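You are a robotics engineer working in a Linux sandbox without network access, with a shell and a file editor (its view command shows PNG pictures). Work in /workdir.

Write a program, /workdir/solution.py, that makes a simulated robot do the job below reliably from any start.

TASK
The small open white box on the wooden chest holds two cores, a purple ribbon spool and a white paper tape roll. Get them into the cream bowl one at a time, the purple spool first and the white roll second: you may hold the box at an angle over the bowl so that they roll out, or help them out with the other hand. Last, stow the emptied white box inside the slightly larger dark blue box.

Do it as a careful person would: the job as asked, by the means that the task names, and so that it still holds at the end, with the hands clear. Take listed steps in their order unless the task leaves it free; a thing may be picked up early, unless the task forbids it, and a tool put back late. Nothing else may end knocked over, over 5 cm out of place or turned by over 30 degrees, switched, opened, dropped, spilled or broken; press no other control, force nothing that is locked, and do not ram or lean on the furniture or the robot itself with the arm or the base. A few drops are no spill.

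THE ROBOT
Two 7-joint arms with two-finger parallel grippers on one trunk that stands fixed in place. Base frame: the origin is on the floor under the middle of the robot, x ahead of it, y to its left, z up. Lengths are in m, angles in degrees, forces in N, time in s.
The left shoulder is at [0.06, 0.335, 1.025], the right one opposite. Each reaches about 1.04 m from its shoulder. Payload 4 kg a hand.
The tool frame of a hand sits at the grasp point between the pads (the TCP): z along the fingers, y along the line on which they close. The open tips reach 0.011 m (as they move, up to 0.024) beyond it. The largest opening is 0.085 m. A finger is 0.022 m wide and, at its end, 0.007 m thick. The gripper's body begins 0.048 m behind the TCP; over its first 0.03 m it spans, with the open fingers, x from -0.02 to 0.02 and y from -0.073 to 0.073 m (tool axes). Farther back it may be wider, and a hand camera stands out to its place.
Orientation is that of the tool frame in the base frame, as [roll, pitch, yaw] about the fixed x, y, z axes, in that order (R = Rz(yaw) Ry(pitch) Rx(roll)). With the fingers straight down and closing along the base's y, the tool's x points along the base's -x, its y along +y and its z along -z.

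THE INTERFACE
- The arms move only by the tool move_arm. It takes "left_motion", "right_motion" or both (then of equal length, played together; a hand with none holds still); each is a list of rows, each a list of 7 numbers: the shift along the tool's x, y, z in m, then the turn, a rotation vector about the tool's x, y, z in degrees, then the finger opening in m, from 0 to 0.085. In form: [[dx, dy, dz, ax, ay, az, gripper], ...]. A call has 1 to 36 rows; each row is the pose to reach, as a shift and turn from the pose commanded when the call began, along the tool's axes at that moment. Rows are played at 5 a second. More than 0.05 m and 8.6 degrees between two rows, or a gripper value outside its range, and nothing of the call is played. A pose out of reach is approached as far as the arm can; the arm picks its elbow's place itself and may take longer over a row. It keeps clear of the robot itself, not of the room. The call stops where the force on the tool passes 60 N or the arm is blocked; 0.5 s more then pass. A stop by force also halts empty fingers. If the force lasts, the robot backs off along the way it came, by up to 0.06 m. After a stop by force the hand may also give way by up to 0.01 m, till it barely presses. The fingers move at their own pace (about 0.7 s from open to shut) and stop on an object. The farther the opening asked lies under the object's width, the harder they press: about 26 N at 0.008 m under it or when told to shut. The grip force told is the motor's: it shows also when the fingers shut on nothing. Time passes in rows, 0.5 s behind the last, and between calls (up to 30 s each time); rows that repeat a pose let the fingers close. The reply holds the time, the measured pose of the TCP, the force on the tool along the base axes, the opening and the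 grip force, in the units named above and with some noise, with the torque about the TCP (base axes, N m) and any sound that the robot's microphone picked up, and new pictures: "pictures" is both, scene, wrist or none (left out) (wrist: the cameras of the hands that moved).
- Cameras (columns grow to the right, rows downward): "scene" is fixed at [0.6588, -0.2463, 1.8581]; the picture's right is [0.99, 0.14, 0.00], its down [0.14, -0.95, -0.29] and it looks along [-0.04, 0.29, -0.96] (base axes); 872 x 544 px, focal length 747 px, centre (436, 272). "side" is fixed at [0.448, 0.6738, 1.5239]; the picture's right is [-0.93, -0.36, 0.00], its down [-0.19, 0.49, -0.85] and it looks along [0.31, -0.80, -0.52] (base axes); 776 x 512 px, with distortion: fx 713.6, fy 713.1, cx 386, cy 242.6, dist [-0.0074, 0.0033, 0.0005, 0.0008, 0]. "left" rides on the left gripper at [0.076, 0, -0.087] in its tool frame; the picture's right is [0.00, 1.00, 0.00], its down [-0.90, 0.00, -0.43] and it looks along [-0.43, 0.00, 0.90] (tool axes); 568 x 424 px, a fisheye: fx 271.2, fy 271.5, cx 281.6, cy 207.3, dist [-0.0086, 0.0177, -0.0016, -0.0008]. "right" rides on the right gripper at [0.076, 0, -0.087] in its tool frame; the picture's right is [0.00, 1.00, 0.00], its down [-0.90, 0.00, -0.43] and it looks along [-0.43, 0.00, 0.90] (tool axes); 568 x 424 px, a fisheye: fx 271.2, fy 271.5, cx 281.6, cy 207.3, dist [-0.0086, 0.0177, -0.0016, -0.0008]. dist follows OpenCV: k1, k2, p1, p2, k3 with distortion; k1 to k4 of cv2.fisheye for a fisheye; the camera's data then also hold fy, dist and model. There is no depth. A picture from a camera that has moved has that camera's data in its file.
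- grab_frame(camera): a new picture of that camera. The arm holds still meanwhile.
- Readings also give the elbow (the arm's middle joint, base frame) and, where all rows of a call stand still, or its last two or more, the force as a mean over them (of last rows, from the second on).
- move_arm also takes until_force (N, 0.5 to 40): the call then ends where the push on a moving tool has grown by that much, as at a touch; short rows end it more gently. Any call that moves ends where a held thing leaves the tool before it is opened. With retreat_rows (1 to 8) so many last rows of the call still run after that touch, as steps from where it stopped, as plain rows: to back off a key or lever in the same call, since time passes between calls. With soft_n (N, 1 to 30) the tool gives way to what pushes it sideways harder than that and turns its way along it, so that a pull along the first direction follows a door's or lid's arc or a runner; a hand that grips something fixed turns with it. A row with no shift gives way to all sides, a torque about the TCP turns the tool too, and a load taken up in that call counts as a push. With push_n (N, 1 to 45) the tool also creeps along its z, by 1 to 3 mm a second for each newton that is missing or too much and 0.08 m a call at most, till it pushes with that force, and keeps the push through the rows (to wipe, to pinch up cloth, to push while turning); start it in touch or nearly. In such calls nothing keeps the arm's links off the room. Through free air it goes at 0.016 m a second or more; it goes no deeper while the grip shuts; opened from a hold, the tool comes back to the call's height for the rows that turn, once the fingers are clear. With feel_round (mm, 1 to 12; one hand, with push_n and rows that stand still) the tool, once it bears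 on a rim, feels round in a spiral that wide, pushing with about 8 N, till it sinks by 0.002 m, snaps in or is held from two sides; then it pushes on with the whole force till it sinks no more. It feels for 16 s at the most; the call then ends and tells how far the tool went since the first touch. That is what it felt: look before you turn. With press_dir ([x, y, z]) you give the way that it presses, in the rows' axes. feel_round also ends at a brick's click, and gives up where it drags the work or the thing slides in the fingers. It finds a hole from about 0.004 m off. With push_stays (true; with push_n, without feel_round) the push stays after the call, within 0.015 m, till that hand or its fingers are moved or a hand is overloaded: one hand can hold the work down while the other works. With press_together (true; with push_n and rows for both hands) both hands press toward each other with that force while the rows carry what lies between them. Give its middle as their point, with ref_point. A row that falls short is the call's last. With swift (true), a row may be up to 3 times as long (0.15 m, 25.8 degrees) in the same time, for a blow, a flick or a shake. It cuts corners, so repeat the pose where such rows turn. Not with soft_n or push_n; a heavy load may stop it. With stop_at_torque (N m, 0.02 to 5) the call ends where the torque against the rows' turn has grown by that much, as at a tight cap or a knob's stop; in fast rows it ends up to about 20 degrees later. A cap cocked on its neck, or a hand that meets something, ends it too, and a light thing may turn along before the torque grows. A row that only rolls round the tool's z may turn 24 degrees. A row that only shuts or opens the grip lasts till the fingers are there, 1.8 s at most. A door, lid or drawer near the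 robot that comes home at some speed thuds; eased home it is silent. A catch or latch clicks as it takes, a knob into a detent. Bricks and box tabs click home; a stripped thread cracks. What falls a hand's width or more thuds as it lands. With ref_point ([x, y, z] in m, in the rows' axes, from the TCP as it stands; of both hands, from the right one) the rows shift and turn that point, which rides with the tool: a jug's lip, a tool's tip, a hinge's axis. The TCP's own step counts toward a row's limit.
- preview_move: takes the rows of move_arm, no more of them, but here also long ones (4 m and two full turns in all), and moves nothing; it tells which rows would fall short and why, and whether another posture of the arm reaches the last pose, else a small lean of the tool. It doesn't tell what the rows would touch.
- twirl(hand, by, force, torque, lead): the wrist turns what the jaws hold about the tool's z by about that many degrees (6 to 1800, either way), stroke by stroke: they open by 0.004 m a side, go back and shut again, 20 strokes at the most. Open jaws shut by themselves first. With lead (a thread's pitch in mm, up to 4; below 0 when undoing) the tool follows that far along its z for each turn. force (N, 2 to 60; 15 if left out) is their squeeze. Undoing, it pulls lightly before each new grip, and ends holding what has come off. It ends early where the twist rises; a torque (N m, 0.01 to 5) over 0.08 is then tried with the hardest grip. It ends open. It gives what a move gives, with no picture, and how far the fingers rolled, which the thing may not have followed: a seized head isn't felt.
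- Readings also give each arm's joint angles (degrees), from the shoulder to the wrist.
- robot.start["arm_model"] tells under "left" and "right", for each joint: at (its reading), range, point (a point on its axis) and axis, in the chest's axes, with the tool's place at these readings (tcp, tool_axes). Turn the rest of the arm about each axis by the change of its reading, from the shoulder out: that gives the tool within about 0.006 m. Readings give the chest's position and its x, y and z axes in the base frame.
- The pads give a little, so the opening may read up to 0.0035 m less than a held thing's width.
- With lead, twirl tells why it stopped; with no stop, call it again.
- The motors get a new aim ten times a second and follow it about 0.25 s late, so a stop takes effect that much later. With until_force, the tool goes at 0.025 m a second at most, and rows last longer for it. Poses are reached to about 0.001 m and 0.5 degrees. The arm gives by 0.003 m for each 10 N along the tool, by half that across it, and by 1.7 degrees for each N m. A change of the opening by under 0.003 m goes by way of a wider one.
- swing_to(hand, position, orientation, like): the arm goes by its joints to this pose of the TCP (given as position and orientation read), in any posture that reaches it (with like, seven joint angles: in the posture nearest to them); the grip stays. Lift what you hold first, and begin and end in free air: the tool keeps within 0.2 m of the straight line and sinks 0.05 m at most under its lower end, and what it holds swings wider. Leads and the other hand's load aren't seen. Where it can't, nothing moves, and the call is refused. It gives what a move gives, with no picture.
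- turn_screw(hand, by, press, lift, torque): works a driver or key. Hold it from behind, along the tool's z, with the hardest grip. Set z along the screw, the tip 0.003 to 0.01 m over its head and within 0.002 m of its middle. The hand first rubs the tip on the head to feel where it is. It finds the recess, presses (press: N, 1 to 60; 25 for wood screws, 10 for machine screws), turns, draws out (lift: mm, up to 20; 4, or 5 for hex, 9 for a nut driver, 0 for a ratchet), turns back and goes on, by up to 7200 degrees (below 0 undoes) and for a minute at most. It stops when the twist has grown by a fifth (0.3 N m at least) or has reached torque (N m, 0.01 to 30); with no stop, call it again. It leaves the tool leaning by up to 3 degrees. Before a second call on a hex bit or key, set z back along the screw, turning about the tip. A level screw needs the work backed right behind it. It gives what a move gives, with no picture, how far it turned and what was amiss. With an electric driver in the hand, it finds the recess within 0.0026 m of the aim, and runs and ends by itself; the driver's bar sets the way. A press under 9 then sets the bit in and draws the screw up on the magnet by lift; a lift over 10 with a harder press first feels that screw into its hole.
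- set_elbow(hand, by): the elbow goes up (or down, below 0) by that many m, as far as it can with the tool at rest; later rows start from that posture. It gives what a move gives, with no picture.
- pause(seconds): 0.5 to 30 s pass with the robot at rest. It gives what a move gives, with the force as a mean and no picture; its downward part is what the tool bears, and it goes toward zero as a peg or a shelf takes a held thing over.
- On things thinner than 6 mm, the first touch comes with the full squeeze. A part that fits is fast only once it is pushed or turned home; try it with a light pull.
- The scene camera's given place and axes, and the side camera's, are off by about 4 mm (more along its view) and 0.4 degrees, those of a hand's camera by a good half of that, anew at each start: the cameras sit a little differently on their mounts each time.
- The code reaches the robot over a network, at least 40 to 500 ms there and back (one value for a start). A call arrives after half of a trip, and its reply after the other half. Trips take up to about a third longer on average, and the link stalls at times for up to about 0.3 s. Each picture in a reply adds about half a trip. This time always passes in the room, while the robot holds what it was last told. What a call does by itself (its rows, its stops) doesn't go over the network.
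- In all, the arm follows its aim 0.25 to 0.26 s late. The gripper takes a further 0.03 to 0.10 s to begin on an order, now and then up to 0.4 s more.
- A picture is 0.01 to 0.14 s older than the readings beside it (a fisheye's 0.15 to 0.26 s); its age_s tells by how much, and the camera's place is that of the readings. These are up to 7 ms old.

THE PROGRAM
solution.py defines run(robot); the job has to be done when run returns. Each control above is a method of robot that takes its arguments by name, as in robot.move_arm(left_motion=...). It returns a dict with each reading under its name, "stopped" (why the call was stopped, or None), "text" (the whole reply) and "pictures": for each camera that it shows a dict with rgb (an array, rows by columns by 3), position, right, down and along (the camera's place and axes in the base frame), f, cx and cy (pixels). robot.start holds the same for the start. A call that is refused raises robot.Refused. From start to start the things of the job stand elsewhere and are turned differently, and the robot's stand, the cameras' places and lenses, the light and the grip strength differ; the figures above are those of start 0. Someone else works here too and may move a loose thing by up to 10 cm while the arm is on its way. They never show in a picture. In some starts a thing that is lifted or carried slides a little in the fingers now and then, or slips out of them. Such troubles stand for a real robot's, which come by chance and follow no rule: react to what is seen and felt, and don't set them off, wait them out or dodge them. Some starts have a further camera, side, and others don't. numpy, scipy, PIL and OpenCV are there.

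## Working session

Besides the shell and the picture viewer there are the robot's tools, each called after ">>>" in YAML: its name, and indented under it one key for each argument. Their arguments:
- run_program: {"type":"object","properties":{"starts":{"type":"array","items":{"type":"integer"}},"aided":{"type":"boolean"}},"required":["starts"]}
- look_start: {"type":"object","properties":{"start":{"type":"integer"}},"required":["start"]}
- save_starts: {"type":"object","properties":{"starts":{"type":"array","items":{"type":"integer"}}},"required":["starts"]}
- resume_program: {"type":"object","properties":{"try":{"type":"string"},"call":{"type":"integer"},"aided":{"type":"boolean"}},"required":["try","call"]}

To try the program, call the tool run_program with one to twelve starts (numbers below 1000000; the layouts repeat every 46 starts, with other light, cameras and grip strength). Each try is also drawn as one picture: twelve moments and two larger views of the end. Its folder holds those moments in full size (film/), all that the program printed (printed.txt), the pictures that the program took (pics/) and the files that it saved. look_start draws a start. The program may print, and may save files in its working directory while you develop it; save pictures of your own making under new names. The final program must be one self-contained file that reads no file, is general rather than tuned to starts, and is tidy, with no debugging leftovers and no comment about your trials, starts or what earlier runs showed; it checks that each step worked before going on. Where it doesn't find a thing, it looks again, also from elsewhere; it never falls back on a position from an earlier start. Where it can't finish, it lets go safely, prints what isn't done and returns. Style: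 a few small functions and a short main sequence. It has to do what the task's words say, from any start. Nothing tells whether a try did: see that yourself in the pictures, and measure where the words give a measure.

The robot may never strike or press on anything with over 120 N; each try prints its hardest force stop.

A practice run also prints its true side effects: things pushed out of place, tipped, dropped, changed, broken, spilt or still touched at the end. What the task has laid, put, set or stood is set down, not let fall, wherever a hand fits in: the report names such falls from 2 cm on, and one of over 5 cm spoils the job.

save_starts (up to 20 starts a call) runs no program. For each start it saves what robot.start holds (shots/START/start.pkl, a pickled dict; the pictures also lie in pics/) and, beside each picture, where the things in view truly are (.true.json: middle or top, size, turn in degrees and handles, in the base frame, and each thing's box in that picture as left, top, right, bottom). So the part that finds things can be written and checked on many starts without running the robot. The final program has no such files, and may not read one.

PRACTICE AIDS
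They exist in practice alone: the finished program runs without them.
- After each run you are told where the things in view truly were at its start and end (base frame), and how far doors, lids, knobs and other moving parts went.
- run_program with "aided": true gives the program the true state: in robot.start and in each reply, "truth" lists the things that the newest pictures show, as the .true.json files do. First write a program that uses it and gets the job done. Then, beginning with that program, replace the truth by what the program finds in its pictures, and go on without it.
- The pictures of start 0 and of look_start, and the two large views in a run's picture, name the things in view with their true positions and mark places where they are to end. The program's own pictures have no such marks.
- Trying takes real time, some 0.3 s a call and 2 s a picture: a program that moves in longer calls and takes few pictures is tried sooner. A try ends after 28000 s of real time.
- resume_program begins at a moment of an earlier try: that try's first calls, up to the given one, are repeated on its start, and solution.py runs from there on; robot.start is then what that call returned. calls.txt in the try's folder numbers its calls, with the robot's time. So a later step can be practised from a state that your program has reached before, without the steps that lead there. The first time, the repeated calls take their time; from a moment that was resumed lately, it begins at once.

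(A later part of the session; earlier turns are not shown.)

```bash
cd /workdir && cat build.sh && wc -l dev.py final_028.py && cat dev.py | sed -n 1,420p
```

```text
#!/bin/bash
cd /workdir
if [ "$1" = final ]; then grep -v '# DBG' dev.py > solution.py; else cat dev.py dbg.py > solution.py; fi
python3 -m py_compile solution.py && wc -l solution.py
  833 dev.py
  799 final_028.py
 1632 total
"""Lifts two cores out of a white box into a bowl, then stows the white box in a blue one."""
import functools
import itertools
from collections import namedtuple

import cv2
import numpy as np
from scipy.spatial.transform import Rotation as Rot

CHEST_TOP = 0.85
CLEAR = CHEST_TOP + 0.165
WORKPLACE = np.array([0.78, 0.0, CHEST_TOP])
FREE_AIR = ([0.55, -0.3], [0.98, 0.18])
UP = np.array([0.0, 0.0, 1.0])
OPEN, TIP, FINGER_HALF_WIDTH = 0.085, 0.023, 0.011
CAMERA_AT, CAMERA_LOOKS = np.array([0.076, 0, -0.087]), np.array([-0.43, 0, 0.9])
HAND_LENGTH, WRIST_REACH = 0.31, 0.722
SEEN, CLEARLY_SEEN = 0.35, 0.62
TRIES = 9
RNG = np.random.default_rng(0)
Grip = namedtuple("Grip", "pose depth width opening")


class Trouble(Exception):
    """A step did not work out."""


# ---------------------------------------------------------------- geometry

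def spin(axis, degrees):
    return Rot.from_euler(axis, degrees, degrees=True)


def leaning(lean, heading=0):
    """Fingers down, tipped forward by lean towards heading, camera on the upper side."""
    return spin("z", heading) * spin("y", -lean) * spin("x", 180)


def bearing(vector):
    return np.degrees(np.arctan2(vector[1], vector[0]))


def apart(a, b):
    """The distance between two places, seen from above."""
    return np.linalg.norm((a - b)[:2])


class Pose:
    def __init__(self, at=(0, 0, 0), turn=Rot.identity()):
        self.at, self.turn = np.array(at, float), turn

    def __mul__(self, other):
        return Pose(self(other.at), self.turn * other.turn)

    def __add__(self, shift):
        return Pose(self.at + shift, self.turn)

    def __call__(self, points):
        return self.turn.apply(points) + self.at

    def inv(self):
        return Pose(-self.turn.inv().apply(self.at), self.turn.inv())

    def toward(self, other, part):
        turn = Rot.from_rotvec((self.turn.inv() * other.turn).as_rotvec() * part)
        return Pose(self.at + (other.at - self.at) * part, self.turn * turn)

    @property
    def axis(self):
        return self.turn.apply(UP)

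    @property
    def tilt(self):
        return np.degrees(np.arccos(np.clip(self.axis[2], -1, 1)))


# ---------------------------------------------------------------- the things

class Thing:
    """A hollow thing. Its pose is that of the middle of its mouth, with z pointing out of the mouth.

    Its rests are the ways in which it may lie on the chest, the likeliest first:
    a pose, and by how much height, tilt and yaw may differ from that.
    """
    square, least_match = False, SEEN

    def __init__(self, name, tint, half, height, wall):
        self.name, self.tint, self.half, self.height, self.wall = name, tint, half, height, wall
        self.pose, self.snags = None, []
        self.rests = [(Pose(UP * height), 0, 0, 45 * self.square)]
        part, copies = self.edge_part()
        turns = spin("z", np.arange(copies) * 360 / copies).as_matrix().transpose(0, 2, 1)
        self.points, self.along = ((np.array(part)[:, i:i + 3] @ turns).reshape(-1, 3) for i in (0, 3))
        self.weight = np.tile(np.array(part)[:, 6], copies)
        self.skin = np.array(list(itertools.product(*[(-half / 2, 0, half / 2)] * 2, [-height / 2])))

    @property
    def middle(self):
        return self.pose(UP * -self.height / 2)

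    def edge_part(self):
        """Rows of (point, direction, weight) on its edges, and how often they repeat around the axis."""
        return [(self.half, 0, 0, 0, 1, 0, 1)], 48

    def visible(self, eyes):
        return np.ones((len(eyes), len(self.points)))

    def gap(self, points, astride=False):
        """How near the points come to the wall. Unless astride of it, all are to be on the side of the lowest one."""
        x, y, z = self.pose.inv()(points).T
        out = (np.maximum(abs(x), abs(y)) if self.square else np.hypot(x, y)) - self.half + self.wall / 2
        beside = out * np.sign(out if astride else out[points[:, 2].argmin()]) - self.wall / 2
        return np.maximum(beside, abs(z + self.height / 2) - self.height / 2).min()


class Box(Thing):
    square = True

    def edge_part(self):
        half, spots = self.half - self.wall / 2, np.linspace(-0.9, 0.9, 10)
        rim = [(half, half * s, 0, 0, 1, 0, 1) for s in spots]
        foot = [(half, half * s, -self.height, 0, 1, 0, 0.6) for s in spots[1::2]]
        corner = [(half, half, -self.height * s, 0, 0, 1, 0.6) for s in (0.15, 0.4, 0.65, 0.9)]
        return rim + foot + corner, 4

    def visible(self, eyes):
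        flat, depth, eyes = self.points[:, :2], -self.points[:, 2:], eyes[:, None]
        in_mouth = flat + (eyes[..., :2] - flat) * depth / np.maximum(eyes[..., 2:] + depth, 1e-6)
        facing = (abs(flat) > self.half - self.wall) & (eyes[..., :2] * np.sign(flat) > self.half)
        return (abs(in_mouth).max(-1) < self.half) | facing.any(-1)


class Core(Thing):
    least_match = 0.52

    def __init__(self, *description):
        super().__init__(*description)
        self.skin = spin("z", np.arange(0, 360, 30)).apply([self.half - self.wall / 2, 0, -self.height / 2])
        lying = Pose(UP * (self.half + 0.01), spin("y", 90))
        self.rests = [(Pose(UP * (self.height + 0.004)), 0, 0, 0), (lying, 0.012, 15, 180),
                      (Pose(UP * (self.height + 0.02)), 0.02, 35, 0)]

    def edge_part(self):
        rings = [(radius, 0, z, 0, 1, 0, 1) for radius in (self.half, self.half - self.wall) for z in (0, -self.height)]
        flank = [(self.half, 0, -self.height * s, 0, 0, 1, 1.5) for s in (0.15, 0.4, 0.6, 0.85)]
        return rings + flank, 24

    def visible(self, eyes):
        flat, at_mouth = self.points[:, :2], self.points[:, 2] == 0
        radius = np.linalg.norm(flat, axis=1)
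        facing = eyes[:, :2] @ (flat / radius[:, None]).T - self.half
        grazing = abs(facing) < 0.13 * (np.linalg.norm(eyes[:, :2], axis=1, keepdims=True) - self.half)
        before = np.where(at_mouth, eyes[:, 2:], -self.height - eyes[:, 2:])
        at_other_end = flat + (eyes[:, None, :2] - flat) * (self.height / np.maximum(-before, 1e-6))[..., None]
        through_hole = np.linalg.norm(at_other_end, axis=2) < self.half - self.wall
        rings = (before > 0) | np.where(radius > self.half - self.wall / 2, facing > 0, through_hole)
        return np.where(self.along[:, 2] > 0, grazing, rings)

    def grips(self):
        """Ways to hold it: by the wall with one finger in the hole, round its girth, or by its two ends."""
        inner = np.sqrt((self.half - self.wall) ** 2 - FINGER_HALF_WIDTH ** 2)
        middle, holds = UP * -self.height / 2, []
        for lean, depth, side in itertools.product((0, 6, 12, 18, 26, 35), (0.026, 0.022, 0.018), (1, -1)):
            slant = depth * np.tan(np.radians(lean))
            if slant < 0.009 or depth < 0.02:
                tip = [slant / 2, side * (self.half + inner) / 2, -depth]
                holds.append((leaning(lean), tip, depth, self.half - inner))
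        for lean in range(-30, 31, 15):
            holds.append((spin("y", 90) * leaning(lean), middle + [-0.01, 0, 0], 0.02, 2 * self.half))
        holds.append((spin("x", 90) * leaning(0), middle, 0.02, self.height))
        for (turn, tip, depth, width), flip, around in itertools.product(holds, (0, 180), range(0, 360, 5)):
            frame = Pose(middle, spin("z", around) * spin("x", flip)) * Pose(-middle)
            yield Grip(frame * Pose(tip, turn) * Pose(UP * -TIP), depth, width, width + 0.012)


# ---------------------------------------------------------------- seeing

class View:
    """One picture, prepared for matching: edge directions at three blurs, and colour maps."""

    def __init__(self, robot, name):
        self.camera = camera = robot.grab_frame(camera=name)["pictures"][name]
        self.eye = np.array(camera["position"], float)
        self.axes = np.array([camera["right"], camera["down"], camera["along"]], float)
        log = np.log(cv2.GaussianBlur(camera["rgb"].astype(np.float32), (0, 0), 0.7) + 25)
        self.edges = edge_fields(log)
        self.tints = tint_maps(log)
        self.free = np.ones(log.shape[:2], np.float32)

    def project(self, points):
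        camera = self.camera
        x, y, z = np.moveaxis((points - self.eye) @ self.axes.T, -1, 0)
        k = camera.get("dist", np.zeros(4))
        if camera.get("model") == "fisheye":
            radius = np.hypot(x, y) + 1e-9
            angle = np.arctan2(radius, z)
            scale = angle * np.polyval([k[3], k[2], k[1], k[0], 1], angle * angle) / radius
        else:
            z = np.maximum(z, 0.01)
            scale = np.polyval([k[1], k[0], 1], np.minimum((x * x + y * y) / (z * z), 1)) / z
        return np.stack([camera["cx"] + camera["f"] * scale * x,
                         camera["cy"] + camera.get("fy", camera["f"]) * scale * y], -1).astype(np.float32)

    def hide(self, points):
        """Leaves out of the matching what lies behind the body that these points span."""
        hull = cv2.convexHull(self.project(points).astype(np.int32))
        cv2.fillConvexPoly(self.free, hull, 0)
        cv2.polylines(self.free, [hull], True, 0, 7)


def edge_fields(log):
    red, green, blue = np.moveaxis(log, 2, 0)
    layers = np.dstack([log.mean(2), 2 * (red - blue), 1.2 * (red + blue - 2 * green)])
    gx, gy = (cv2.Scharr(layers, -1, *order) / 32 for order in ((1, 0), (0, 1)))
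    field = np.dstack([(gx * gx - gy * gy).sum(2), 2 * (gx * gy).sum(2)])
    power = np.linalg.norm(field, axis=2)
    across = np.arctan2(field[..., 1], field[..., 0]) / 2
    rows, columns = np.indices(power.shape, np.float32)
    for step in (1, -1):
        beside = cv2.remap(power, columns + step * np.cos(across), rows + step * np.sin(across), cv2.INTER_LINEAR)
        field[power < beside] = 0
    field /= power[..., None] + 0.02 ** 2
    return [cv2.GaussianBlur(field, (0, 0), blur) * (2.5 * blur) for blur in (6.0, 2.5, 1.0)]


def tint_maps(log):
    light = log.mean(2)
    middle = np.median(light)
    dark = np.clip((middle - 0.6 - light) / 0.3, 0, 1)
    red, blue = (c - np.median(c[light >= middle]) / 2 for c in (log[..., 0] - log[..., 1], log[..., 2] - log[..., 1]))
    return {"white": np.clip((0.2 - np.hypot(red, blue)) / 0.08, 0, 1) * (1 - dark),
            "blue": np.maximum(dark, np.clip((blue - 0.15) / 0.1, 0, 1)),
            "purple": np.clip(np.min([red, blue, blue - red + 0.3], 0) / 0.08, 0, 1)}


def sample(image, pixels):
    return cv2.remap(image, pixels, None, cv2.INTER_LINEAR)


def match(thing, places, turns, views, level):
    """How well the thing's edges and colour agree with the views (0 to 1), for many poses at once."""
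    turns, places, total = turns.as_matrix(), places[:, None], 0
    rows = turns.transpose(0, 2, 1)
    points = thing.points @ rows + places
    for view in views:
        pixels = view.project(points)
        dx, dy = np.moveaxis(view.project(points + 0.001 * thing.along @ rows) - pixels, -1, 0)
        field = sample(view.edges[level], pixels)
        edge = (field[..., 0] * (dy * dy - dx * dx) - field[..., 1] * 2 * dx * dy) / (dx * dx + dy * dy + 1e-9)
        weight = thing.weight * thing.visible(((view.eye - places) @ turns)[:, 0])
        seen = weight * sample(view.free, pixels)
        support = (np.tanh(1.3 * edge) * seen).sum(1) / (0.8 * seen.sum(1) + 0.2 * weight.sum(1) + 1e-9)
        skin = view.project(thing.skin @ rows + places)
        tint = sample(np.maximum(view.tints[thing.tint], 1 - view.free), skin).mean(1)
        total = total + support * (0.5 + np.minimum(tint, 0.5))
    return total / len(views) * (points[..., 2].min(1) > CHEST_TOP - 0.01)


def fit(thing, views, guess, bounds, axes=Rot.identity()):
    """The best pose within bounds (three shifts, three turns) of the guess, and its match.

    Of many random trials the best climb on, from blurred edges to sharp ones, with a long leap now and then.
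    """
    def unpack(offsets):
        tilts, yaws = (Rot.from_rotvec(axes.apply(offsets[:, 3:] * part)) for part in (1 - UP, UP))
        return guess.at + axes.apply(offsets[:, :3]), tilts * yaws * guess.turn

    def rate(offsets, level):
        return match(thing, *unpack(offsets), views, level)

    spread = np.r_[bounds[:3], np.radians(bounds[3:])]
    batches = spread * RNG.uniform(-1, 1, (2 + int(bounds[0] * 70), 2000, 6))
    values = np.concatenate([rate(batch, 0) for batch in batches])
    best = batches.reshape(-1, 6)[np.argsort(-values)[:20]]
    step = np.minimum(spread, [0.012, 0.012, 0.008, 0.08, 0.08, 0.15])
    for level in np.repeat([0, 1, 2], 9):
        trials = best[:, None] + step * RNG.normal(size=(len(best), 40, 6)) * RNG.lognormal(-0.8, 1, (len(best), 40, 1))
        trials[:, 0] = best
        trials = np.clip(trials, -1.3 * spread, 1.3 * spread)
        values = rate(trials.reshape(-1, 6), level).reshape(len(best), -1)
        best = trials[np.arange(len(best)), values.argmax(1)]
        step = step * 0.89
    places, turns = unpack(best)
    winner = values.max(1).argmax()
    dbg_fit(thing, views, Pose(places[winner], turns[winner]), values.max())  # DBG
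    return Pose(places[winner], turns[winner]), values.max()


def recognise(thing, views, near, reach, least=None):
    """The likeliest way in which the thing rests near that place, or None if nothing there matches."""
    best, best_value = None, least or thing.least_match
    for rank, (rest, rise, tilt, yaw) in enumerate(thing.rests):
        pose, value = fit(thing, views, rest + [near[0], near[1], CHEST_TOP], (reach, reach, rise, tilt, tilt, yaw))
        if value - 0.07 * (rank > 0) > best_value:
            best, best_value = pose, value - 0.07 * (rank > 0)
        if best_value > CLEARLY_SEEN:
            break
    return best


def confirm(thing, view, near=(0.01, 0.01, 0, 0, 0, 5), far=(0.11, 0.11, 0, 0, 0, 45), axes=Rot.identity()):
    """Corrects the thing's pose within the near bounds. It is trouble if it is not there, or likelier farther off."""
    (pose, value), (_, elsewhere) = (fit(thing, [view], thing.pose, bounds, axes) for bounds in (near, far))
    if value < max(SEEN, elsewhere - 0.1):
        raise Trouble(f"the {thing.name} is no longer where it was")
    thing.pose = pose


# ---------------------------------------------------------------- moving

@functools.cache
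def hand_outline(opening):
    """Points on the gripper's outer edges, in the tool frame."""
    half, wide, points = opening / 2, FINGER_HALF_WIDTH, []
    finger = np.array([(wide, half, TIP), (wide, half + 0.007, TIP), (wide, half + 0.014, 0.015),
                       (wide, half + 0.014, -0.006), (wide, half + 0.018, -0.016), (0.014, half + 0.033, -0.025),
                       (0.014, 0.062 + half / 4, -0.067)])
    knuckle = np.array([(wide, half, TIP), (wide, half, -0.014), (0.02, half + 0.008, -0.017), (0.02, 0.013, -0.08)])
    block = np.array([(0.04, 0.018, -0.075), (0.058, 0.018, -0.075), (0.058, 0.018, -0.113), (0.045, 0.02, -0.2)])
    for line in (finger, knuckle, block):
        for a, b in zip(line, line[1:]):
            points.extend(np.linspace(a, b, 2 + int(np.linalg.norm(b - a) / 0.002)))
    return np.concatenate([np.array(points) * [x, y, 1] for x in (1, -1) for y in (1, -1)])


def hovering(pose):
    """The pose from which the fingers go into a grip, on a line halfway between their own and the vertical."""
    return pose + 0.08 * (UP - pose.axis) / (1 - pose.axis[2])


def roominess(room):
    """Points for a plan that leaves the hand this much room."""
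    return 1000 * min(room, 0.004) - 10 * (room < 0.001)


def best_of(options, complaint):
    """Of these (points, ...) tuples the one with the most points, without them."""
    if not options:
        raise Trouble(complaint)
    return max(options, key=lambda option: option[0])[1:]


class Arm:
    def __init__(self, robot, hand):
        self.robot, self.hand = robot, hand
        self.shoulder = np.array([0.06, 0.335 if hand == "left" else -0.335, 1.025])
        self.home = Pose(self.shoulder * [1, 0.9, 1] + [0.32, 0, 0.125], leaning(20))
        self.opening, self.load, self.width = OPEN, None, 0
        self.note(robot.start)
        self.aim = self.pose

    def note(self, reply):
        self.pose = Pose(reply[self.hand + "_position"], spin("xyz", reply[self.hand + "_orientation"]))
        self.fingers_apart, self.stopped = reply[self.hand + "_opening"], reply.get("stopped")
        self.reply = reply  # DBG

    def unfold(self):
        """Swings to the home pose, in the posture with the elbow up and the wrist's joints mid-range."""
        self.note(self.robot.swing_to(hand=self.hand, position=self.home.at.tolist(), like=[0, -13, 0, 102, 0, 71, 0],
                                      orientation=self.home.turn.as_euler("xyz", degrees=True).tolist()))
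        self.aim = self.pose

    def spare(self, pose):
        """How much farther the arm could stretch at this pose."""
        return WRIST_REACH - np.linalg.norm(pose.at - HAND_LENGTH * pose.axis - self.shoulder)

    def swerve(self, pose):
        """By how much the hand is turned away from the line in which the arm reaches out."""
        return (bearing(pose.turn.apply([0, 1, 0])) - bearing(pose.at - self.shoulder) + 270) % 360 - 180

    def within_reach(self, pose, pivot=None):
        """The pose, leaning away from the shoulder, about the pivot or the TCP, by as much as it takes to reach it."""
        hinge = spin("z", bearing(pose.at - self.shoulder)).apply([0, -1, 0])
        pivot = pose.at if pivot is None else pivot
        options = (Pose(pivot, Rot.from_rotvec(hinge * more, degrees=True)) * (pose + -pivot) for more in range(45))
        return next((option for option in options if self.spare(option) > 0), pose)

    def at_height(self, pose, height):
        return self.within_reach(pose + UP * max(height - pose.at[2], 0))

    def go(self, *way, opening=None, **options):
        """Moves through the poses in straight, eased lines. Returns whether it got to the last one."""
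        self.opening = self.opening if opening is None else opening
        poses = []
        for a, b in zip((self.aim,) + way, way):
            size = max(np.linalg.norm(b.at - a.at) / 0.03, (a.turn.inv() * b.turn).magnitude() / 0.093)
            poses += [a.toward(b, (1 - np.cos(angle)) / 2) for angle in np.linspace(0, np.pi, 3 + int(size))[1:]]
        poses.append(way[-1])
        for first in range(0, len(poses), 36):
            steps = [self.aim.inv() * pose for pose in poses[first:first + 36]]
            rows = [[*step.at.tolist(), *step.turn.as_rotvec(degrees=True).tolist(), self.opening] for step in steps]
            self.note(self.robot.move_arm(**{self.hand + "_motion": rows}, **options))
            self.aim = self.aim * steps[-1]
            dbg_move(self, options)  # DBG
            arrived = not self.stopped and np.linalg.norm(self.aim.at - self.pose.at) < 0.006
            self.aim = self.aim.toward(self.pose, 0.3 if arrived else 1)
            self.check_load()
            if not arrived:
                return False
        return True

    def must_go(self, *way, **options):
        if not self.go(*way, **options):
            raise Trouble(f"the {self.hand} arm did not get to its goal: {self.stopped or 'out of reach'}")

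    def check_load(self):
        """Keeps track of where the held thing is, and of whether it is still held."""
        if self.load:
            self.load.pose = self.pose * self.grip.inv()
            if self.fingers_apart < 0.4 * self.width:
                lost, self.load = self.load, None
                raise Trouble(f"the {lost.name} slipped out of the fingers")

    def travel(self, pose, opening=None):
        """Goes to a pose over the chest, rising clear of the things on it first."""
        if self.aim.at[2] < CLEAR - 0.035:
            self.must_go(self.at_height(self.aim, CLEAR))
        self.must_go(pose, opening=opening)

    def look(self):
```

```bash
cd /workdir && sed -n 420,900p dev.py
```

```text
    def look(self):
        """The hand camera's view, with the fingers left out."""
        view, outline = View(self.robot, self.hand), hand_outline(self.fingers_apart)
        _, y, z = outline.T
        for side, (back, front) in itertools.product((1, -1), ((-0.03, TIP), (-0.06, -0.015))):
            view.hide(self.pose(outline[(y * side >= 0) & (z > back) & (z <= front)]))
        return view

    def look_at(self, place, distance, aside=0.0):
        """Brings the hand camera before the place, as nearly over it as the arm's reach and the free air allow."""
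        target = np.array([*np.clip(place[:2], *FREE_AIR), CHEST_TOP + 0.09])
        for lean in range(20, 72, 2):
            turn = leaning(lean, bearing(target - self.shoulder))
            pose = Pose(target - turn.apply(CAMERA_AT + distance * CAMERA_LOOKS + [0, aside, 0]), turn)
            if self.spare(pose) > 0.005:
                break
        self.travel(pose, 0 if self.load else OPEN)
        return self.look()

    def pick(self, thing, grip):
        """Takes hold of the thing, after a last look from just above it."""
        self.travel(self.at_height(hovering(thing.pose * grip.pose), CLEAR - 0.03), grip.opening)
        confirm(thing, self.look(), (0.01, 0.01, 0, 0, 0, 5 * thing.square))
        pinch = thing.pose * grip.pose
        self.go(self.within_reach(pinch.toward(hovering(pinch), 0.8)), pinch, until_force=4)
        if np.linalg.norm(pinch.at - self.pose.at) > 0.008:
            thing.snags.append(pinch.at)
            raise Trouble(f"the fingers met something on their way to the {thing.name}")
        self.go(self.aim, opening=0)
        if not 0.4 * grip.width < self.fingers_apart < min(1.75 * grip.width, grip.width + 0.007):
            raise Trouble(f"the fingers did not close on the {thing.name}")
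        self.load, self.width, self.origin = thing, self.fingers_apart, self.aim
        self.grip = thing.pose.inv() * self.pose

    def measure_load(self):
        """Sees how the held thing sits in the fingers by now, and returns the view with that thing left out."""
        view = self.look()
        confirm(self.load, view, (0.02, 0.003, 0.02, 1.5, 15, 1.5), (0.035, 0.01, 0.035, 10, 20, 5), self.pose.turn)
        self.grip = self.load.pose.inv() * self.pose
        view.hide(self.load.pose(self.load.points))
        return view

    def let_go(self, away=None):
        """Opens shut fingers a little, draws them out and rises clear."""
        self.load = None
        self.go(self.aim, opening=self.opening or min(self.fingers_apart * 1.3 + 0.003, OPEN))
        out = self.within_reach(self.aim + 0.035 * (-self.aim.axis if away is None else away))
        self.go(out, self.at_height(out, CLEAR))

    def retreat(self):
        """Sets what the hand still holds back where it came from, and takes the hand out of everything."""
        if self.load:
            height = max(self.aim.at[2], CLEAR + self.load.height)
            self.must_go(self.at_height(self.aim, height), self.at_height(self.origin, height))
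            self.go(self.origin, until_force=3)
        if self.opening == 0 or self.aim.at[2] < CLEAR - 0.035:
            self.let_go(UP)


# ---------------------------------------------------------------- finding

class Job:
    def __init__(self, robot):
        self.robot = robot
        self.arms = [Arm(robot, "left"), Arm(robot, "right")]
        self.white = Box("white box", "white", 0.059, 0.087, 0.003)
        self.blue = Box("blue box", "blue", 0.072, 0.107, 0.003)
        self.bowl = Thing("bowl", "white", 0.082, 0.076, 0.004)
        self.spool = Core("purple spool", "purple", 0.021, 0.052, 0.003)
        self.roll = Core("white roll", "white", 0.0283, 0.037, 0.0088)
        self.white.rests.append((Pose(UP * 0.13), 0.045, 30, 45))
        self.blue.rests = [(Pose(UP * 0.12), 0.015, 13, 45), (Pose(UP * 0.13), 0.02, 25, 45)]
        self.blue_place = None

    def use(self, arm):
        """Makes this the working arm, and takes the other one out of its way."""
        if arm is not self.arm:
            self.arm.travel(self.arm.home)
            self.arm = arm
        return arm

    def others(self, thing):
        things = (self.white, self.blue, self.bowl, self.spool, self.roll)
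        return [other for other in things if other is not thing and other.pose]


def overviews(job):
    """Wide views of the chest, each from another place."""
    job.arm.travel(job.arm.home)
    for camera in ("scene", "side"):
        if camera in job.robot.start["pictures"]:
            yield View(job.robot, camera)
    for aside in (0.12, -0.12):
        yield job.arm.look_at(WORKPLACE + [-0.05, aside, 0], 0.35)


def search(job, thing):
    """Places where the thing may be: where it was last seen, then where wide views show something like it."""
    if thing.pose:
        yield thing.pose.at
    for view in overviews(job):
        for sought in (thing, job.white, job.bowl) if isinstance(thing, Core) else (thing,):
            pose = recognise(sought, [view], WORKPLACE, 0.38, SEEN)
            if pose:
                yield pose.at


def find(job, thing):
    """Fixes the thing's pose with the hand camera from two sides, and returns these views."""
    for place in search(job, thing):
        for _ in range(3):
            distance = 0.26 if thing is job.blue or job.blue.pose and apart(place, job.blue.middle) < 0.13 else 0.2
            views = [job.arm.look_at(place, distance, aside + RNG.uniform(-0.005, 0.005)) for aside in (0.03, -0.03)]
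            pose = recognise(thing, views, place, 0.13)
            if pose is None:
                break
            if apart(pose.at, place) < 0.06:
                thing.pose = pose
                return views
            place = pose.at
    raise Trouble(f"the {thing.name} was not found")


def notice(views, things):
    """Brings the poses of those things up to date that these views show near their last places."""
    for thing in things:
        thing.pose = recognise(thing, views, thing.pose.at, 0.11) or thing.pose


def survey(job):
    """Finds the boxes and the bowl. The cores are first looked for in the white box."""
    view = View(job.robot, "scene")
    for thing in (job.white, job.bowl, job.blue):
        thing.pose = recognise(thing, [view], WORKPLACE, 0.38)
    for thing in (job.blue, job.bowl, job.white):
        if thing.pose is None or thing is not job.blue:
            find(job, thing)
    for core in (job.spool, job.roll):
        core.pose = core.rests[0][0] + [*job.white.pose.at[:2], CHEST_TOP]


# ---------------------------------------------------------------- the cores

def is_in_bowl(job, core):
    views = find(job, core)
    near = [thing for thing in job.others(core) if thing is not job.blue and apart(thing.pose.at, core.pose.at) < 0.13]
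    notice(views, near)
    return apart(core.middle, job.bowl.middle) < 0.06 and core.middle[2] < job.bowl.pose.at[2]


def room_for_hand(things, pose, opening):
    """How near the hand comes to the chest and these things; its tips, which could land on a rim, need more room."""
    outline = hand_outline(opening)
    tips = np.concatenate([pose.toward(hovering(pose), part)(outline[outline[:, 2] > 0.014]) for part in (0, 0.3, 0.6)])
    hand = pose(outline)
    return min(hand[:, 2].min() - CHEST_TOP - 0.003, *(min(t.gap(hand), t.gap(tips) - 0.004) for t in things))


def plan_core_grip(job, core):
    """The arm and the grip that leave the hand the most room."""
    options = []
    for grip in core.grips():
        pose = core.pose * grip.pose
        for arm in job.arms if pose.axis[2] < -0.75 else ():
            if arm.spare(pose + UP * 0.05) > 0 and abs(arm.swerve(pose)) < 80:
                room = room_for_hand(job.others(core), pose, grip.opening)
                awkward = (180 - pose.tilt) / 15 + abs(arm.swerve(pose)) / 60 + 2 * (arm is not job.arm)
                if room > -0.003:
                    options.append((roominess(room) + 450 * grip.depth - awkward + RNG.uniform(0, 0.3), arm, grip))
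    arm, grip = best_of(options, f"no hand can get hold of the {core.name}")
    room = room_for_hand(job.others(core), core.pose * grip.pose, grip.opening)  # DBG
    print("grip", arm.hand, round(room, 4), grip.depth, round(grip.width, 4), round(180 - (core.pose * grip.pose).tilt), round(arm.swerve(core.pose * grip.pose)))  # DBG
    return arm, grip


def plan_set_down(job, core, other, berth):
    """The hand's pose that sets the held core on the bowl's floor, at least berth away from the other one."""
    arm, bowl, options = job.arm, job.bowl.pose.at, []
    body = arm.grip.inv()(core.points)
    outline = np.concatenate([body, hand_outline(arm.width + 0.006)])
    outward = spin("z", bearing(bowl - arm.shoulder))
    for swerve, out, around in itertools.product((-30, 0, 30), (0.026, 0.031, 0.036, 0.042), range(0, 360, 30)):
        spot = bowl + (outward * spin("z", around)).apply([out, 0, (out - 0.026) / 2 + 0.006 - job.bowl.height])
        turn = spin("z", swerve - arm.swerve(Pose(bowl, arm.origin.turn))) * arm.origin.turn
        turn = arm.within_reach(Pose(spot + outward.apply([0.012, 0, 0.065]), turn)).turn
        pose = Pose(spot - [*turn.apply(body).mean(0)[:2], turn.apply(body)[:, 2].min()], turn)
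        room = min(other.gap(pose(outline)) - berth, job.bowl.gap(pose(outline)))
        options.append((roominess(room) - 300 * out - abs(swerve) / 60 + np.cos(np.radians(around)), pose))
    print("down", np.round(max(options, key=lambda option: option[0])[0], 1))  # DBG
    return max(options, key=lambda option: option[0])[1]


def move_core(job, core):
    other = job.roll if core is job.spool else job.spool
    arm, grip = plan_core_grip(job, core)
    job.use(arm).pick(core, grip)
    for attempt in range(4):
        down, before = plan_set_down(job, core, other, 0.005 + 0.003 * attempt), job.bowl.pose.at
        arm.travel(arm.at_height(down, CLEAR))
        pose = recognise(job.bowl, [arm.look()], before, 0.12)
        if pose is None:
            break
        job.bowl.pose = pose
        if apart(pose.at, before) < 0.008:
            arm.must_go(arm.within_reach(down + UP * 0.07))
            arm.go(arm.within_reach(down + UP * 0.045), down, until_force=2.5)
            if arm.pose.at[2] < down.at[2] + 0.012 + 0.008 * attempt:
                return arm.let_go()
        elif apart(other.middle, before) < job.bowl.half:
            other.pose += pose.at - before
    raise Trouble(f"the {core.name} could not be set down in the bowl")


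# ---------------------------------------------------------------- the box

def is_stowed(job):
    views = find(job, job.white)
    if apart(job.white.middle, job.blue.middle) > 0.1:
        return False
    for view in views:
        view.hide(job.white.pose(job.white.points[job.white.points[:, 2] == 0]))
    blue = recognise(job.blue, views, job.white.middle, 0.05)
    if blue is None:
        return False
    job.blue.pose, within = blue, blue.inv() * job.white.pose
    print("within", np.round(within.at, 3), round(within.tilt, 1))  # DBG
    return abs(within.at[:2]).max() < 0.025 and within.at[2] < 0.02 and within.tilt < 22


def stow_poses(job, side, lift):
    """The white box in the blue box's frame: above it, half in, and tipped with its far edge at the floor.

    It keeps to the far wall, and the held wall, on this side, stays high, so that the finger fits between the boxes.
    """
    white, blue = job.white, job.blue
    tipped = spin("x", 10 * side)
    far_rim, far_foot = tipped.apply([[0, -side * white.half, 0], [0, -side * white.half, -white.height]])
    rest = Pose([0, -side * (blue.half - 0.004) - far_rim[1], 0.006 + lift - blue.height - far_foot[2]], tipped)
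    return Pose([0, side * 0.003, white.height + 0.02]), Pose([0, -side * 0.008, white.height - 0.045]), rest


def side_on(arm, box):
    """The box's poses, a quarter turn apart, with two walls about in the arm's line; and how far off these are."""
    for pose in (box.pose * Pose(turn=spin("z", 90 * quarter)) for quarter in range(4)):
        swerve = abs(arm.swerve(pose * Pose(turn=leaning(0))))
        if swerve < 65:
            yield pose, swerve


def wall_grips(job, arm, box, opening):
    """The grips on the box's side walls that the arm reaches: points, the box's pose, the side and the grip."""
    ways = (1, -1), range(10, 66, 3), np.arange(-0.015, 0.021, 0.005), (0.032, 0.028, 0.024, 0.02)
    for (pose, swerve), side, lean, along, depth in itertools.product(side_on(arm, box), *ways):
        tip = [along, side * (box.half - box.wall / 2), FINGER_HALF_WIDTH * np.sin(np.radians(lean)) - depth]
        grip = Grip(Pose(tip, leaning(lean)) * Pose(UP * -TIP), depth, box.wall, opening)
        pinch = pose * grip.pose
        if arm.spare(pinch + UP * 0.05) > 0:
            room = min(thing.gap(pinch(hand_outline(opening)), True) for thing in (job.white, job.blue, job.bowl))
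            snags = sum(apart(pinch.at, snag) < 0.045 for snag in job.white.snags)
            awkward = lean / 12 + swerve / 80 + 40 * abs(along) + 12 * snags
            yield roominess(room) + 450 * depth - awkward, pose, side, grip


def least_lift(job, goal, side, grip):
    """How far above the floor the white box has to stay, for the shut hand to keep off the blue box's walls."""
    for lift in np.arange(0, 1, 0.002):
        hand = goal * stow_poses(job, side, lift)[-1] * grip.pose
        if job.blue.gap(hand(hand_outline(0.005)), astride=True) > 0.0005:
            return lift


def plan_stow(job, arms):
    """The arm, the grip and the way into the blue box that leave the most room and reach to spare."""
    options = []
    for arm in arms:
        grips = wall_grips(job, arm, job.white, 0.024)
        for (points, start, side, grip), (goal, swerve) in itertools.product(grips, side_on(arm, job.blue)):
            spare, _, last = (arm.spare(goal * pose * grip.pose) for pose in stow_poses(job, side, 0))
            if min(spare + 0.03, last) > 0:
                lift = least_lift(job, goal, side, grip)
                points += 150 * min(spare, 0.012) - 250 * lift - swerve / 80
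                options.append((points, arm, grip, side, stow_poses(job, side, lift), start, goal))
    arm, grip, side, way, job.white.pose, job.blue.pose = best_of(options, "the boxes are out of reach")
    print("stow", arm.hand, side, round(180 - grip.pose.tilt), np.round(grip.pose(UP * TIP), 3), grip.depth, round(way[-1].at[2], 4), round(arm.swerve(job.white.pose * grip.pose)), round(arm.swerve(job.blue.pose * grip.pose)))  # DBG
    return arm, grip, side, way


def hand_for(job, pose):
    """The hand's pose that holds the white box at this pose in the blue box's frame."""
    box = job.blue.pose * pose
    return job.arm.within_reach(box * job.arm.grip, box(UP * -job.white.height))


def line_up(job, side, above):
    """Looks past the held box at the blue one, then holds it over that one's mouth."""
    arm, height = job.arm, hand_for(job, above).at[2] + 0.02
    arm.must_go(arm.at_height(arm.aim, height))
    arm.must_go(arm.at_height(job.blue.pose * (above + [-0.05, -side * 0.07, 0]) * arm.grip, height))
    confirm(job.blue, arm.measure_load())
    job.blue_place = job.blue_place or job.blue.pose
    arm.must_go(hand_for(job, above))
    arm.measure_load()
    arm.must_go(hand_for(job, above))


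def lower_in(job, side, half_in, rest):
    """Lowers the held box gently, and tells whether it got to its rest.

    Its foot starts on the low side, clear of whatever props the blue box up, and follows if that box rocks away.
    """
    downhill = job.blue.pose.turn.inv().apply(-UP) * (1 - UP)
    way = [Pose(0.028 * downhill + UP * (job.white.height - 0.02)), half_in, rest, rest + UP * -0.012]
    for _ in range(3):
        job.arm.go(*(hand_for(job, pose) for pose in way), until_force=3)
        short = job.white.pose.at[2] - (job.blue.pose * rest).at[2]
        print("short", _, np.round(job.white.pose.at - (job.blue.pose * rest).at, 3))  # DBG
        if short < 0.02 or short > 0.8 * job.white.height:
            break
        way = [pose + [0, -side * 0.008, 0] for pose in way[-3:]]
    return short < 0.02


def stow(job):
    arm = job.use(plan_stow(job, job.arms)[0])
    if apart(job.white.middle, job.blue.middle) > 0.1:
        find(job, job.blue)
    _, grip, side, (above, half_in, rest) = plan_stow(job, [arm])
    arm.pick(job.white, grip)
    for _ in range(3):
        line_up(job, side, above)
        if lower_in(job, side, half_in, rest):
            arm.look()  # DBG
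            return arm.let_go(job.blue.pose.axis)
    raise Trouble("the white box does not go into the blue one")


def way_back(job):
    """The shift and turn on the chest that take the blue box back to where it stood before the stowing."""
    now, then = job.blue.pose, job.blue_place or job.blue.pose
    twist = ((then.turn * now.turn.inv()).as_rotvec(degrees=True)[2] + 45) % 90 - 45
    start, goal = (pose(UP * -job.blue.height / 2) * (1 - UP) for pose in (now, then))
    return Pose(goal, spin("z", twist)) * Pose(-start)


def is_in_place(job):
    """Whether the blue box, which can shift as the white one settles in it, is about where it stood."""
    if not is_stowed(job):
        raise Trouble("the white box is not seen in the blue one")
    back = way_back(job)
    print("back", np.round(back(job.blue.middle) - job.blue.middle, 3), np.round(back.turn.as_rotvec(degrees=True)[2]))  # DBG
    return apart(back(job.blue.middle), job.blue.middle) < 0.028 and back.turn.magnitude() < np.radians(17)


def slide_back(job):
    """Takes a wall of each box between the fingers and slides both back."""
    back = way_back(job)
    options = [(points - (arm is not job.arm), arm, pose * grip.pose, grip)
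               for arm in job.arms for points, pose, _, grip in wall_grips(job, arm, job.blue, 0.06)
               if arm.spare(back * pose * grip.pose + UP * 0.02) > 0]
    arm, pinch, grip = best_of(options, "the blue box is out of reach")
    print("slide", arm.hand, round(180 - grip.pose.tilt), np.round(grip.pose(UP * TIP), 3), round(max(o[0] for o in options), 1))  # DBG
    job.use(arm).pick(job.white, grip._replace(pose=job.white.pose.inv() * pinch, width=2 * grip.width))
    arm.go(back * arm.aim, until_force=10)
    arm.let_go(UP)


# ---------------------------------------------------------------- the job

def achieve(job, is_done, act, *things):
    """Looks, and acts till the look shows that it is done. After trouble the hand backs out and starts anew."""
    for tries_left in reversed(range(TRIES)):
        try:
            job.arm.retreat()
            if is_done(job, *things):
                return True
            if tries_left:
                act(job, *things)
        except (Trouble, job.robot.Refused) as trouble:
            print("Trouble:", trouble)
    return False


def is_surveyed(job):
    return job.roll.pose is not None


def are_arms_home(job):
    return all(np.linalg.norm(arm.pose.at - arm.home.at) < 0.01 for arm in job.arms)


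def unfold_arms(job):
    for arm in job.arms:
        arm.unfold()


def park(job):
    job.arm.travel(job.arm.home, OPEN)


def run(robot):
    dbg_start(robot)  # DBG
    job = Job(robot)
    steps = [("unfold the arms", are_arms_home, unfold_arms),
             ("find the boxes and the bowl", is_surveyed, survey),
             ("get the purple spool into the bowl", is_in_bowl, move_core, job.spool),
             ("get the white roll into the bowl", is_in_bowl, move_core, job.roll),
             ("stow the white box in the blue one", is_stowed, stow),
             ("leave the blue box in its place", is_in_place, slide_back)]
    while steps and achieve(job, *steps[0][1:]):
        steps.pop(0)
    achieve(job, are_arms_home, park)
    dbg_end(robot)  # DBG
    print("Not done: " + "; ".join(step[0] for step in steps) if steps else "Done.")
```

```bash
cd /workdir && cp final_028.py solution.py && diff final_028.py <(grep -v '# DBG' dev.py); cat dbg.py; cat exp.py; cat t23.sh; cat summ.py
```

```text
489c489
<         self.blue.rests = [(Pose(UP * 0.12), 0.015, 13, 45)]
---
>         self.blue.rests = [(Pose(UP * 0.12), 0.015, 13, 45), (Pose(UP * 0.13), 0.02, 25, 45)]
699a700,733
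> def hand_for(job, pose):
>     """The hand's pose that holds the white box at this pose in the blue box's frame."""
>     box = job.blue.pose * pose
>     return job.arm.within_reach(box * job.arm.grip, box(UP * -job.white.height))
> 
> 
> def line_up(job, side, above):
>     """Looks past the held box at the blue one, then holds it over that one's mouth."""
>     arm, height = job.arm, hand_for(job, above).at[2] + 0.02
>     arm.must_go(arm.at_height(arm.aim, height))
>     arm.must_go(arm.at_height(job.blue.pose * (above + [-0.05, -side * 0.07, 0]) * arm.grip, height))
>     confirm(job.blue, arm.measure_load())
>     job.blue_place = job.blue_place or job.blue.pose
>     arm.must_go(hand_for(job, above))
>     arm.measure_load()
>     arm.must_go(hand_for(job, above))
> 
> 
> def lower_in(job, side, half_in, rest):
>     """Lowers the held box gently, and tells whether it got to its rest.
> 
>     Its foot starts on the low side, clear of whatever props the blue box up, and follows if that box rocks away.
>     """
>     downhill = job.blue.pose.turn.inv().apply(-UP) * (1 - UP)
>     way = [Pose(0.028 * downhill + UP * (job.white.height - 0.02)), half_in, rest, rest + UP * -0.012]
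>     for _ in range(3):
>         job.arm.go(*(hand_for(job, pose) for pose in way), until_force=3)
>         short = job.white.pose.at[2] - (job.blue.pose * rest).at[2]
>         if short < 0.02 or short > 0.8 * job.white.height:
>             break
>         way = [pose + [0, -side * 0.008, 0] for pose in way[-3:]]
>     return short < 0.02
> 
> 
705,709d738
< 
<     def hand_at(pose):
<         box = job.blue.pose * pose
<         return arm.within_reach(box * arm.grip, box(UP * -job.white.height))
< 
711d739
<     height = hand_at(above).at[2] + 0.02
713,722c741,742
<         beside = job.blue.pose * Pose([-0.05, -side * 0.07, 0]) * above * arm.grip
<         arm.must_go(arm.at_height(arm.aim, height))
<         arm.must_go(arm.at_height(beside, height))
<         confirm(job.blue, arm.measure_load())
<         job.blue_place = job.blue_place or job.blue.pose
<         arm.must_go(hand_at(above))
<         arm.measure_load()
<         arm.must_go(hand_at(above))
<         arm.go(hand_at(half_in), hand_at(rest), hand_at(rest + UP * -0.012), until_force=3)
<         if job.white.pose.at[2] < (job.blue.pose * rest).at[2] + 0.02:
---
>         line_up(job, side, above)
>         if lower_in(job, side, half_in, rest):


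import builtins, sys, time
_log = open("log.txt", "w", buffering=1)
_truth = {}
_n = [0]
_NAMES = {"white box": "small white gift box", "blue box": "small blue gift box", "bowl": "scrap bowl", "purple spool": "purple ribbon spool", "white roll": "white tape roll"}
def print(*a, **k):
    builtins.print(*a, file=_log)
    if _log.tell() and a and isinstance(a[0], str) and (a[0][0].isupper()): builtins.print(f"#{_n[0]}", *a)
def dbg_start(robot):
    def wrap(name):
        f = getattr(robot, name)
        def g(*a, **k):
            r = f(*a, **k); _n[0] += 1
            for t in r.get("truth", []) or []:
                o = _truth.get(t["name"]); _truth[t["name"]] = t
                if t["name"] in _NAMES.values() and (not o or np.linalg.norm(np.subtract(o["centre"], t["centre"])) > 0.004):
                    print(f"    truth#{_n[0]}", t["name"], t["centre"], t.get("yaw"), t.get("tilt"))
            return r
        setattr(robot, name, g)
    for n in ("move_arm", "grab_frame", "swing_to", "pause", "preview_move"): wrap(n)
def dbg_fit(thing, views, pose, value):
    c = pose(UP * -thing.height / 2); t = _truth.get(_NAMES[thing.name]); o = ""
    if t: o = f"err {np.round(1000 * (c - t['centre'])).astype(int)} tilt* {t['tilt']}" + (f" yawerr {(bearing(pose.turn.apply([1, 0, 0])) - t['yaw'] + 45) % 90 - 45:.1f}" if thing.square else "")
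    f = sys._getframe(2)
    if f.f_code.co_name == "<genexpr>": f = f.f_back
    print(f"  fit#{_n[0]} {f.f_back.f_code.co_name}/{f.f_code.co_name} {thing.name} v{value:.2f} {np.round(c, 3)} tilt {pose.tilt:.1f} yaw {bearing(pose.turn.apply([1, 0, 0])):.0f}", o)
    v = views[-1]; im = v.camera["rgb"][..., ::-1].copy(); im[v.free < 1] = im[v.free < 1] // 2 + np.uint8([40, 0, 0])
    im = cv2.resize(im, None, fx=1.5, fy=1.5)
    for q in v.project(pose(thing.points))[thing.visible(pose.inv()(v.eye)[None])[0] > 0]:
        cv2.circle(im, tuple(int(x) for x in np.round((q + .5) * 1.5 - .5)), 1, (0, 255, 0), -1)
    cv2.imwrite(f"fit_{_n[0]:03d}_{thing.name.replace(' ', '')}_{value:.2f}.jpg", im)
def dbg_move(arm, options):
    r = arm.reply; h = arm.hand
    extra = [l for l in r["text"].split("\n") if not l.startswith(("t:", "left_", "right_", "chest", "left joints", "right joints"))]
    print(f"mv#{_n[0]} t{r['t']} {h[0]} {np.round(arm.pose.at, 3)} e{np.round(1000 * (arm.pose.at - arm.aim.at)).astype(int)} {np.degrees((arm.pose.turn.inv() * arm.aim.turn).magnitude()):.1f} F{r[h + '_force']} o{r[h + '_opening']} g{r[h + '_gripper_force']} j4:{r[h + '_joint angles'][3]:.0f}", options.get("until_force", ""), *extra)
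def dbg_end(robot):
    for k in range(2):
        robot.pause(seconds=4); robot.grab_frame(camera="scene")

def setup(robot):
    dbg_start(robot); job = Job(robot)
    job.white.pose = Pose([0.64,0.1,0.937]); job.bowl.pose = Pose([0.64,-0.09,0.926]); job.blue.pose = Pose([0.9,0.05,0.97], spin('z',21))
    job.spool.pose = job.roll.pose = Pose([0.64,-0.09,0.9])
    find(job, job.white); find(job, job.blue)
    return job
def run(robot):
    job = setup(robot); arm = job.use(plan_stow(job, job.arms)[0])
    _, grip, side, (above, half_in, rest) = plan_stow(job, [arm])
    def hand_at(pose):
        box = job.blue.pose * pose
        return arm.within_reach(box * arm.grip, box(UP * -job.white.height))
    arm.pick(job.white, grip)
    height = hand_at(above).at[2] + 0.02
    beside = job.blue.pose * Pose([-0.05, -side * 0.07, 0]) * above * arm.grip
    arm.must_go(arm.at_height(arm.aim, height)); arm.must_go(arm.at_height(beside, height))
    confirm(job.blue, arm.measure_load()); arm.must_go(hand_at(above)); arm.measure_load(); arm.must_go(hand_at(above))
    way = [above.toward(half_in, p) for p in np.linspace(0,1,9)[2:]] + [half_in.toward(rest, p) for p in np.linspace(0,1,7)[1:]]
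    for p in way:
        arm.go(hand_at(p), until_force=6)
        r = robot.pause(seconds=1.0); robot.grab_frame(camera="side"); None
        b = _truth["small blue gift box"]; w = _truth["small white gift box"]
        print("step foot", round(1000*(p.at[2]-0.087)), r[arm.hand+"_force"], r[arm.hand+"_wrist_torque"], "blue", b["centre"], b["yaw"], b["tilt"], "white", w["centre"], w["tilt"])
    arm.let_go(job.blue.pose.axis)
    park(job); dbg_end(robot); robot.grab_frame(camera="side")
for d in runs/$1_*; do echo == $d; sed -n '/^stow/,$p' $d/log.txt | grep -h "^short\|^slide\|^within\|^Trouble\|truth.*blue" | sed 's/small blue gift box//' | cut -c1-100 | uniq; done
import sys,re,glob,numpy as np
for d in sorted(sum([glob.glob(f'/workdir/runs/{a}_*') for a in sys.argv[1:]],[]), key=lambda d:(d.split('_start')[0],int(d.split('start')[-1]))):
    L=open(d+'/log.txt').read().split('\n')
    def tr(name): return [(int(m[1]),np.array(eval(m[2])),float(m[3]),float(m[4])) for l in L for m in [re.match(r'\s+truth#(\d+) '+name+r' (\[.*\]) (\S+) (\S+)',l)] if m]
    b=tr('small blue gift box'); w=tr('scrap bowl')
    f=lambda b:f"{1000*np.linalg.norm((b[-1][1]-b[0][1])[:2]):.0f}mm/{(b[-1][2]-b[0][2]+180)%360-180:.0f}°" if b else '-'
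    t=[l for l in L if l.startswith('mv#')][-1].split()[1]
    within=[l[7:] for l in L if l.startswith('within')]
    print(d.split('/')[-1],t,'blue',f(b),f"last#{b[-1][0]}" if b else '','bowl',f(w).split('/')[0],'tries',sum(l.startswith('short') for l in L),within[-1] if within else '',[l[:90] for l in L if l[:1].isupper()])
```

```bash
cd /workdir && ls runs | tail -30; for s in 132 270 316; do echo == $s; grep -E "short|within|Trouble|stow |back" runs/033_start$s/printed.txt | head -40; done
```

```text
028_start37
028_start38
028_start39
028_start40
028_start41
028_start42
028_start43
028_start44
028_start45
029_start132
029_start178
029_start82
029_start83
029_start84
029_start85
029_start86
029_start87
029_start88
029_start89
029_start90
029_start91
030_start132
031_start132
032_start132
032_start178
032_start224
032_start270
033_start132
033_start270
033_start316
== 132
#82 Trouble: the white box does not go into the blue one
#119 Trouble: the white box does not go into the blue one
#135 Trouble: the fingers did not close on the white box
#170 Trouble: the white box does not go into the blue one
#216 Trouble: the blue box is no longer where it was
#235 Trouble: the blue box is no longer where it was
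#254 Trouble: the blue box is no longer where it was
#273 Trouble: the blue box is no longer where it was
#286 Not done: stow the white box in the blue one; leave the blue box in its place
== 270
#82 Trouble: the white box does not go into the blue one
#119 Trouble: the white box does not go into the blue one
#154 Trouble: the blue box was not found
#185 Trouble: the blue box was not found
#212 Trouble: the blue box was not found
== 316
#64 Trouble: the white box slipped out of the fingers
```

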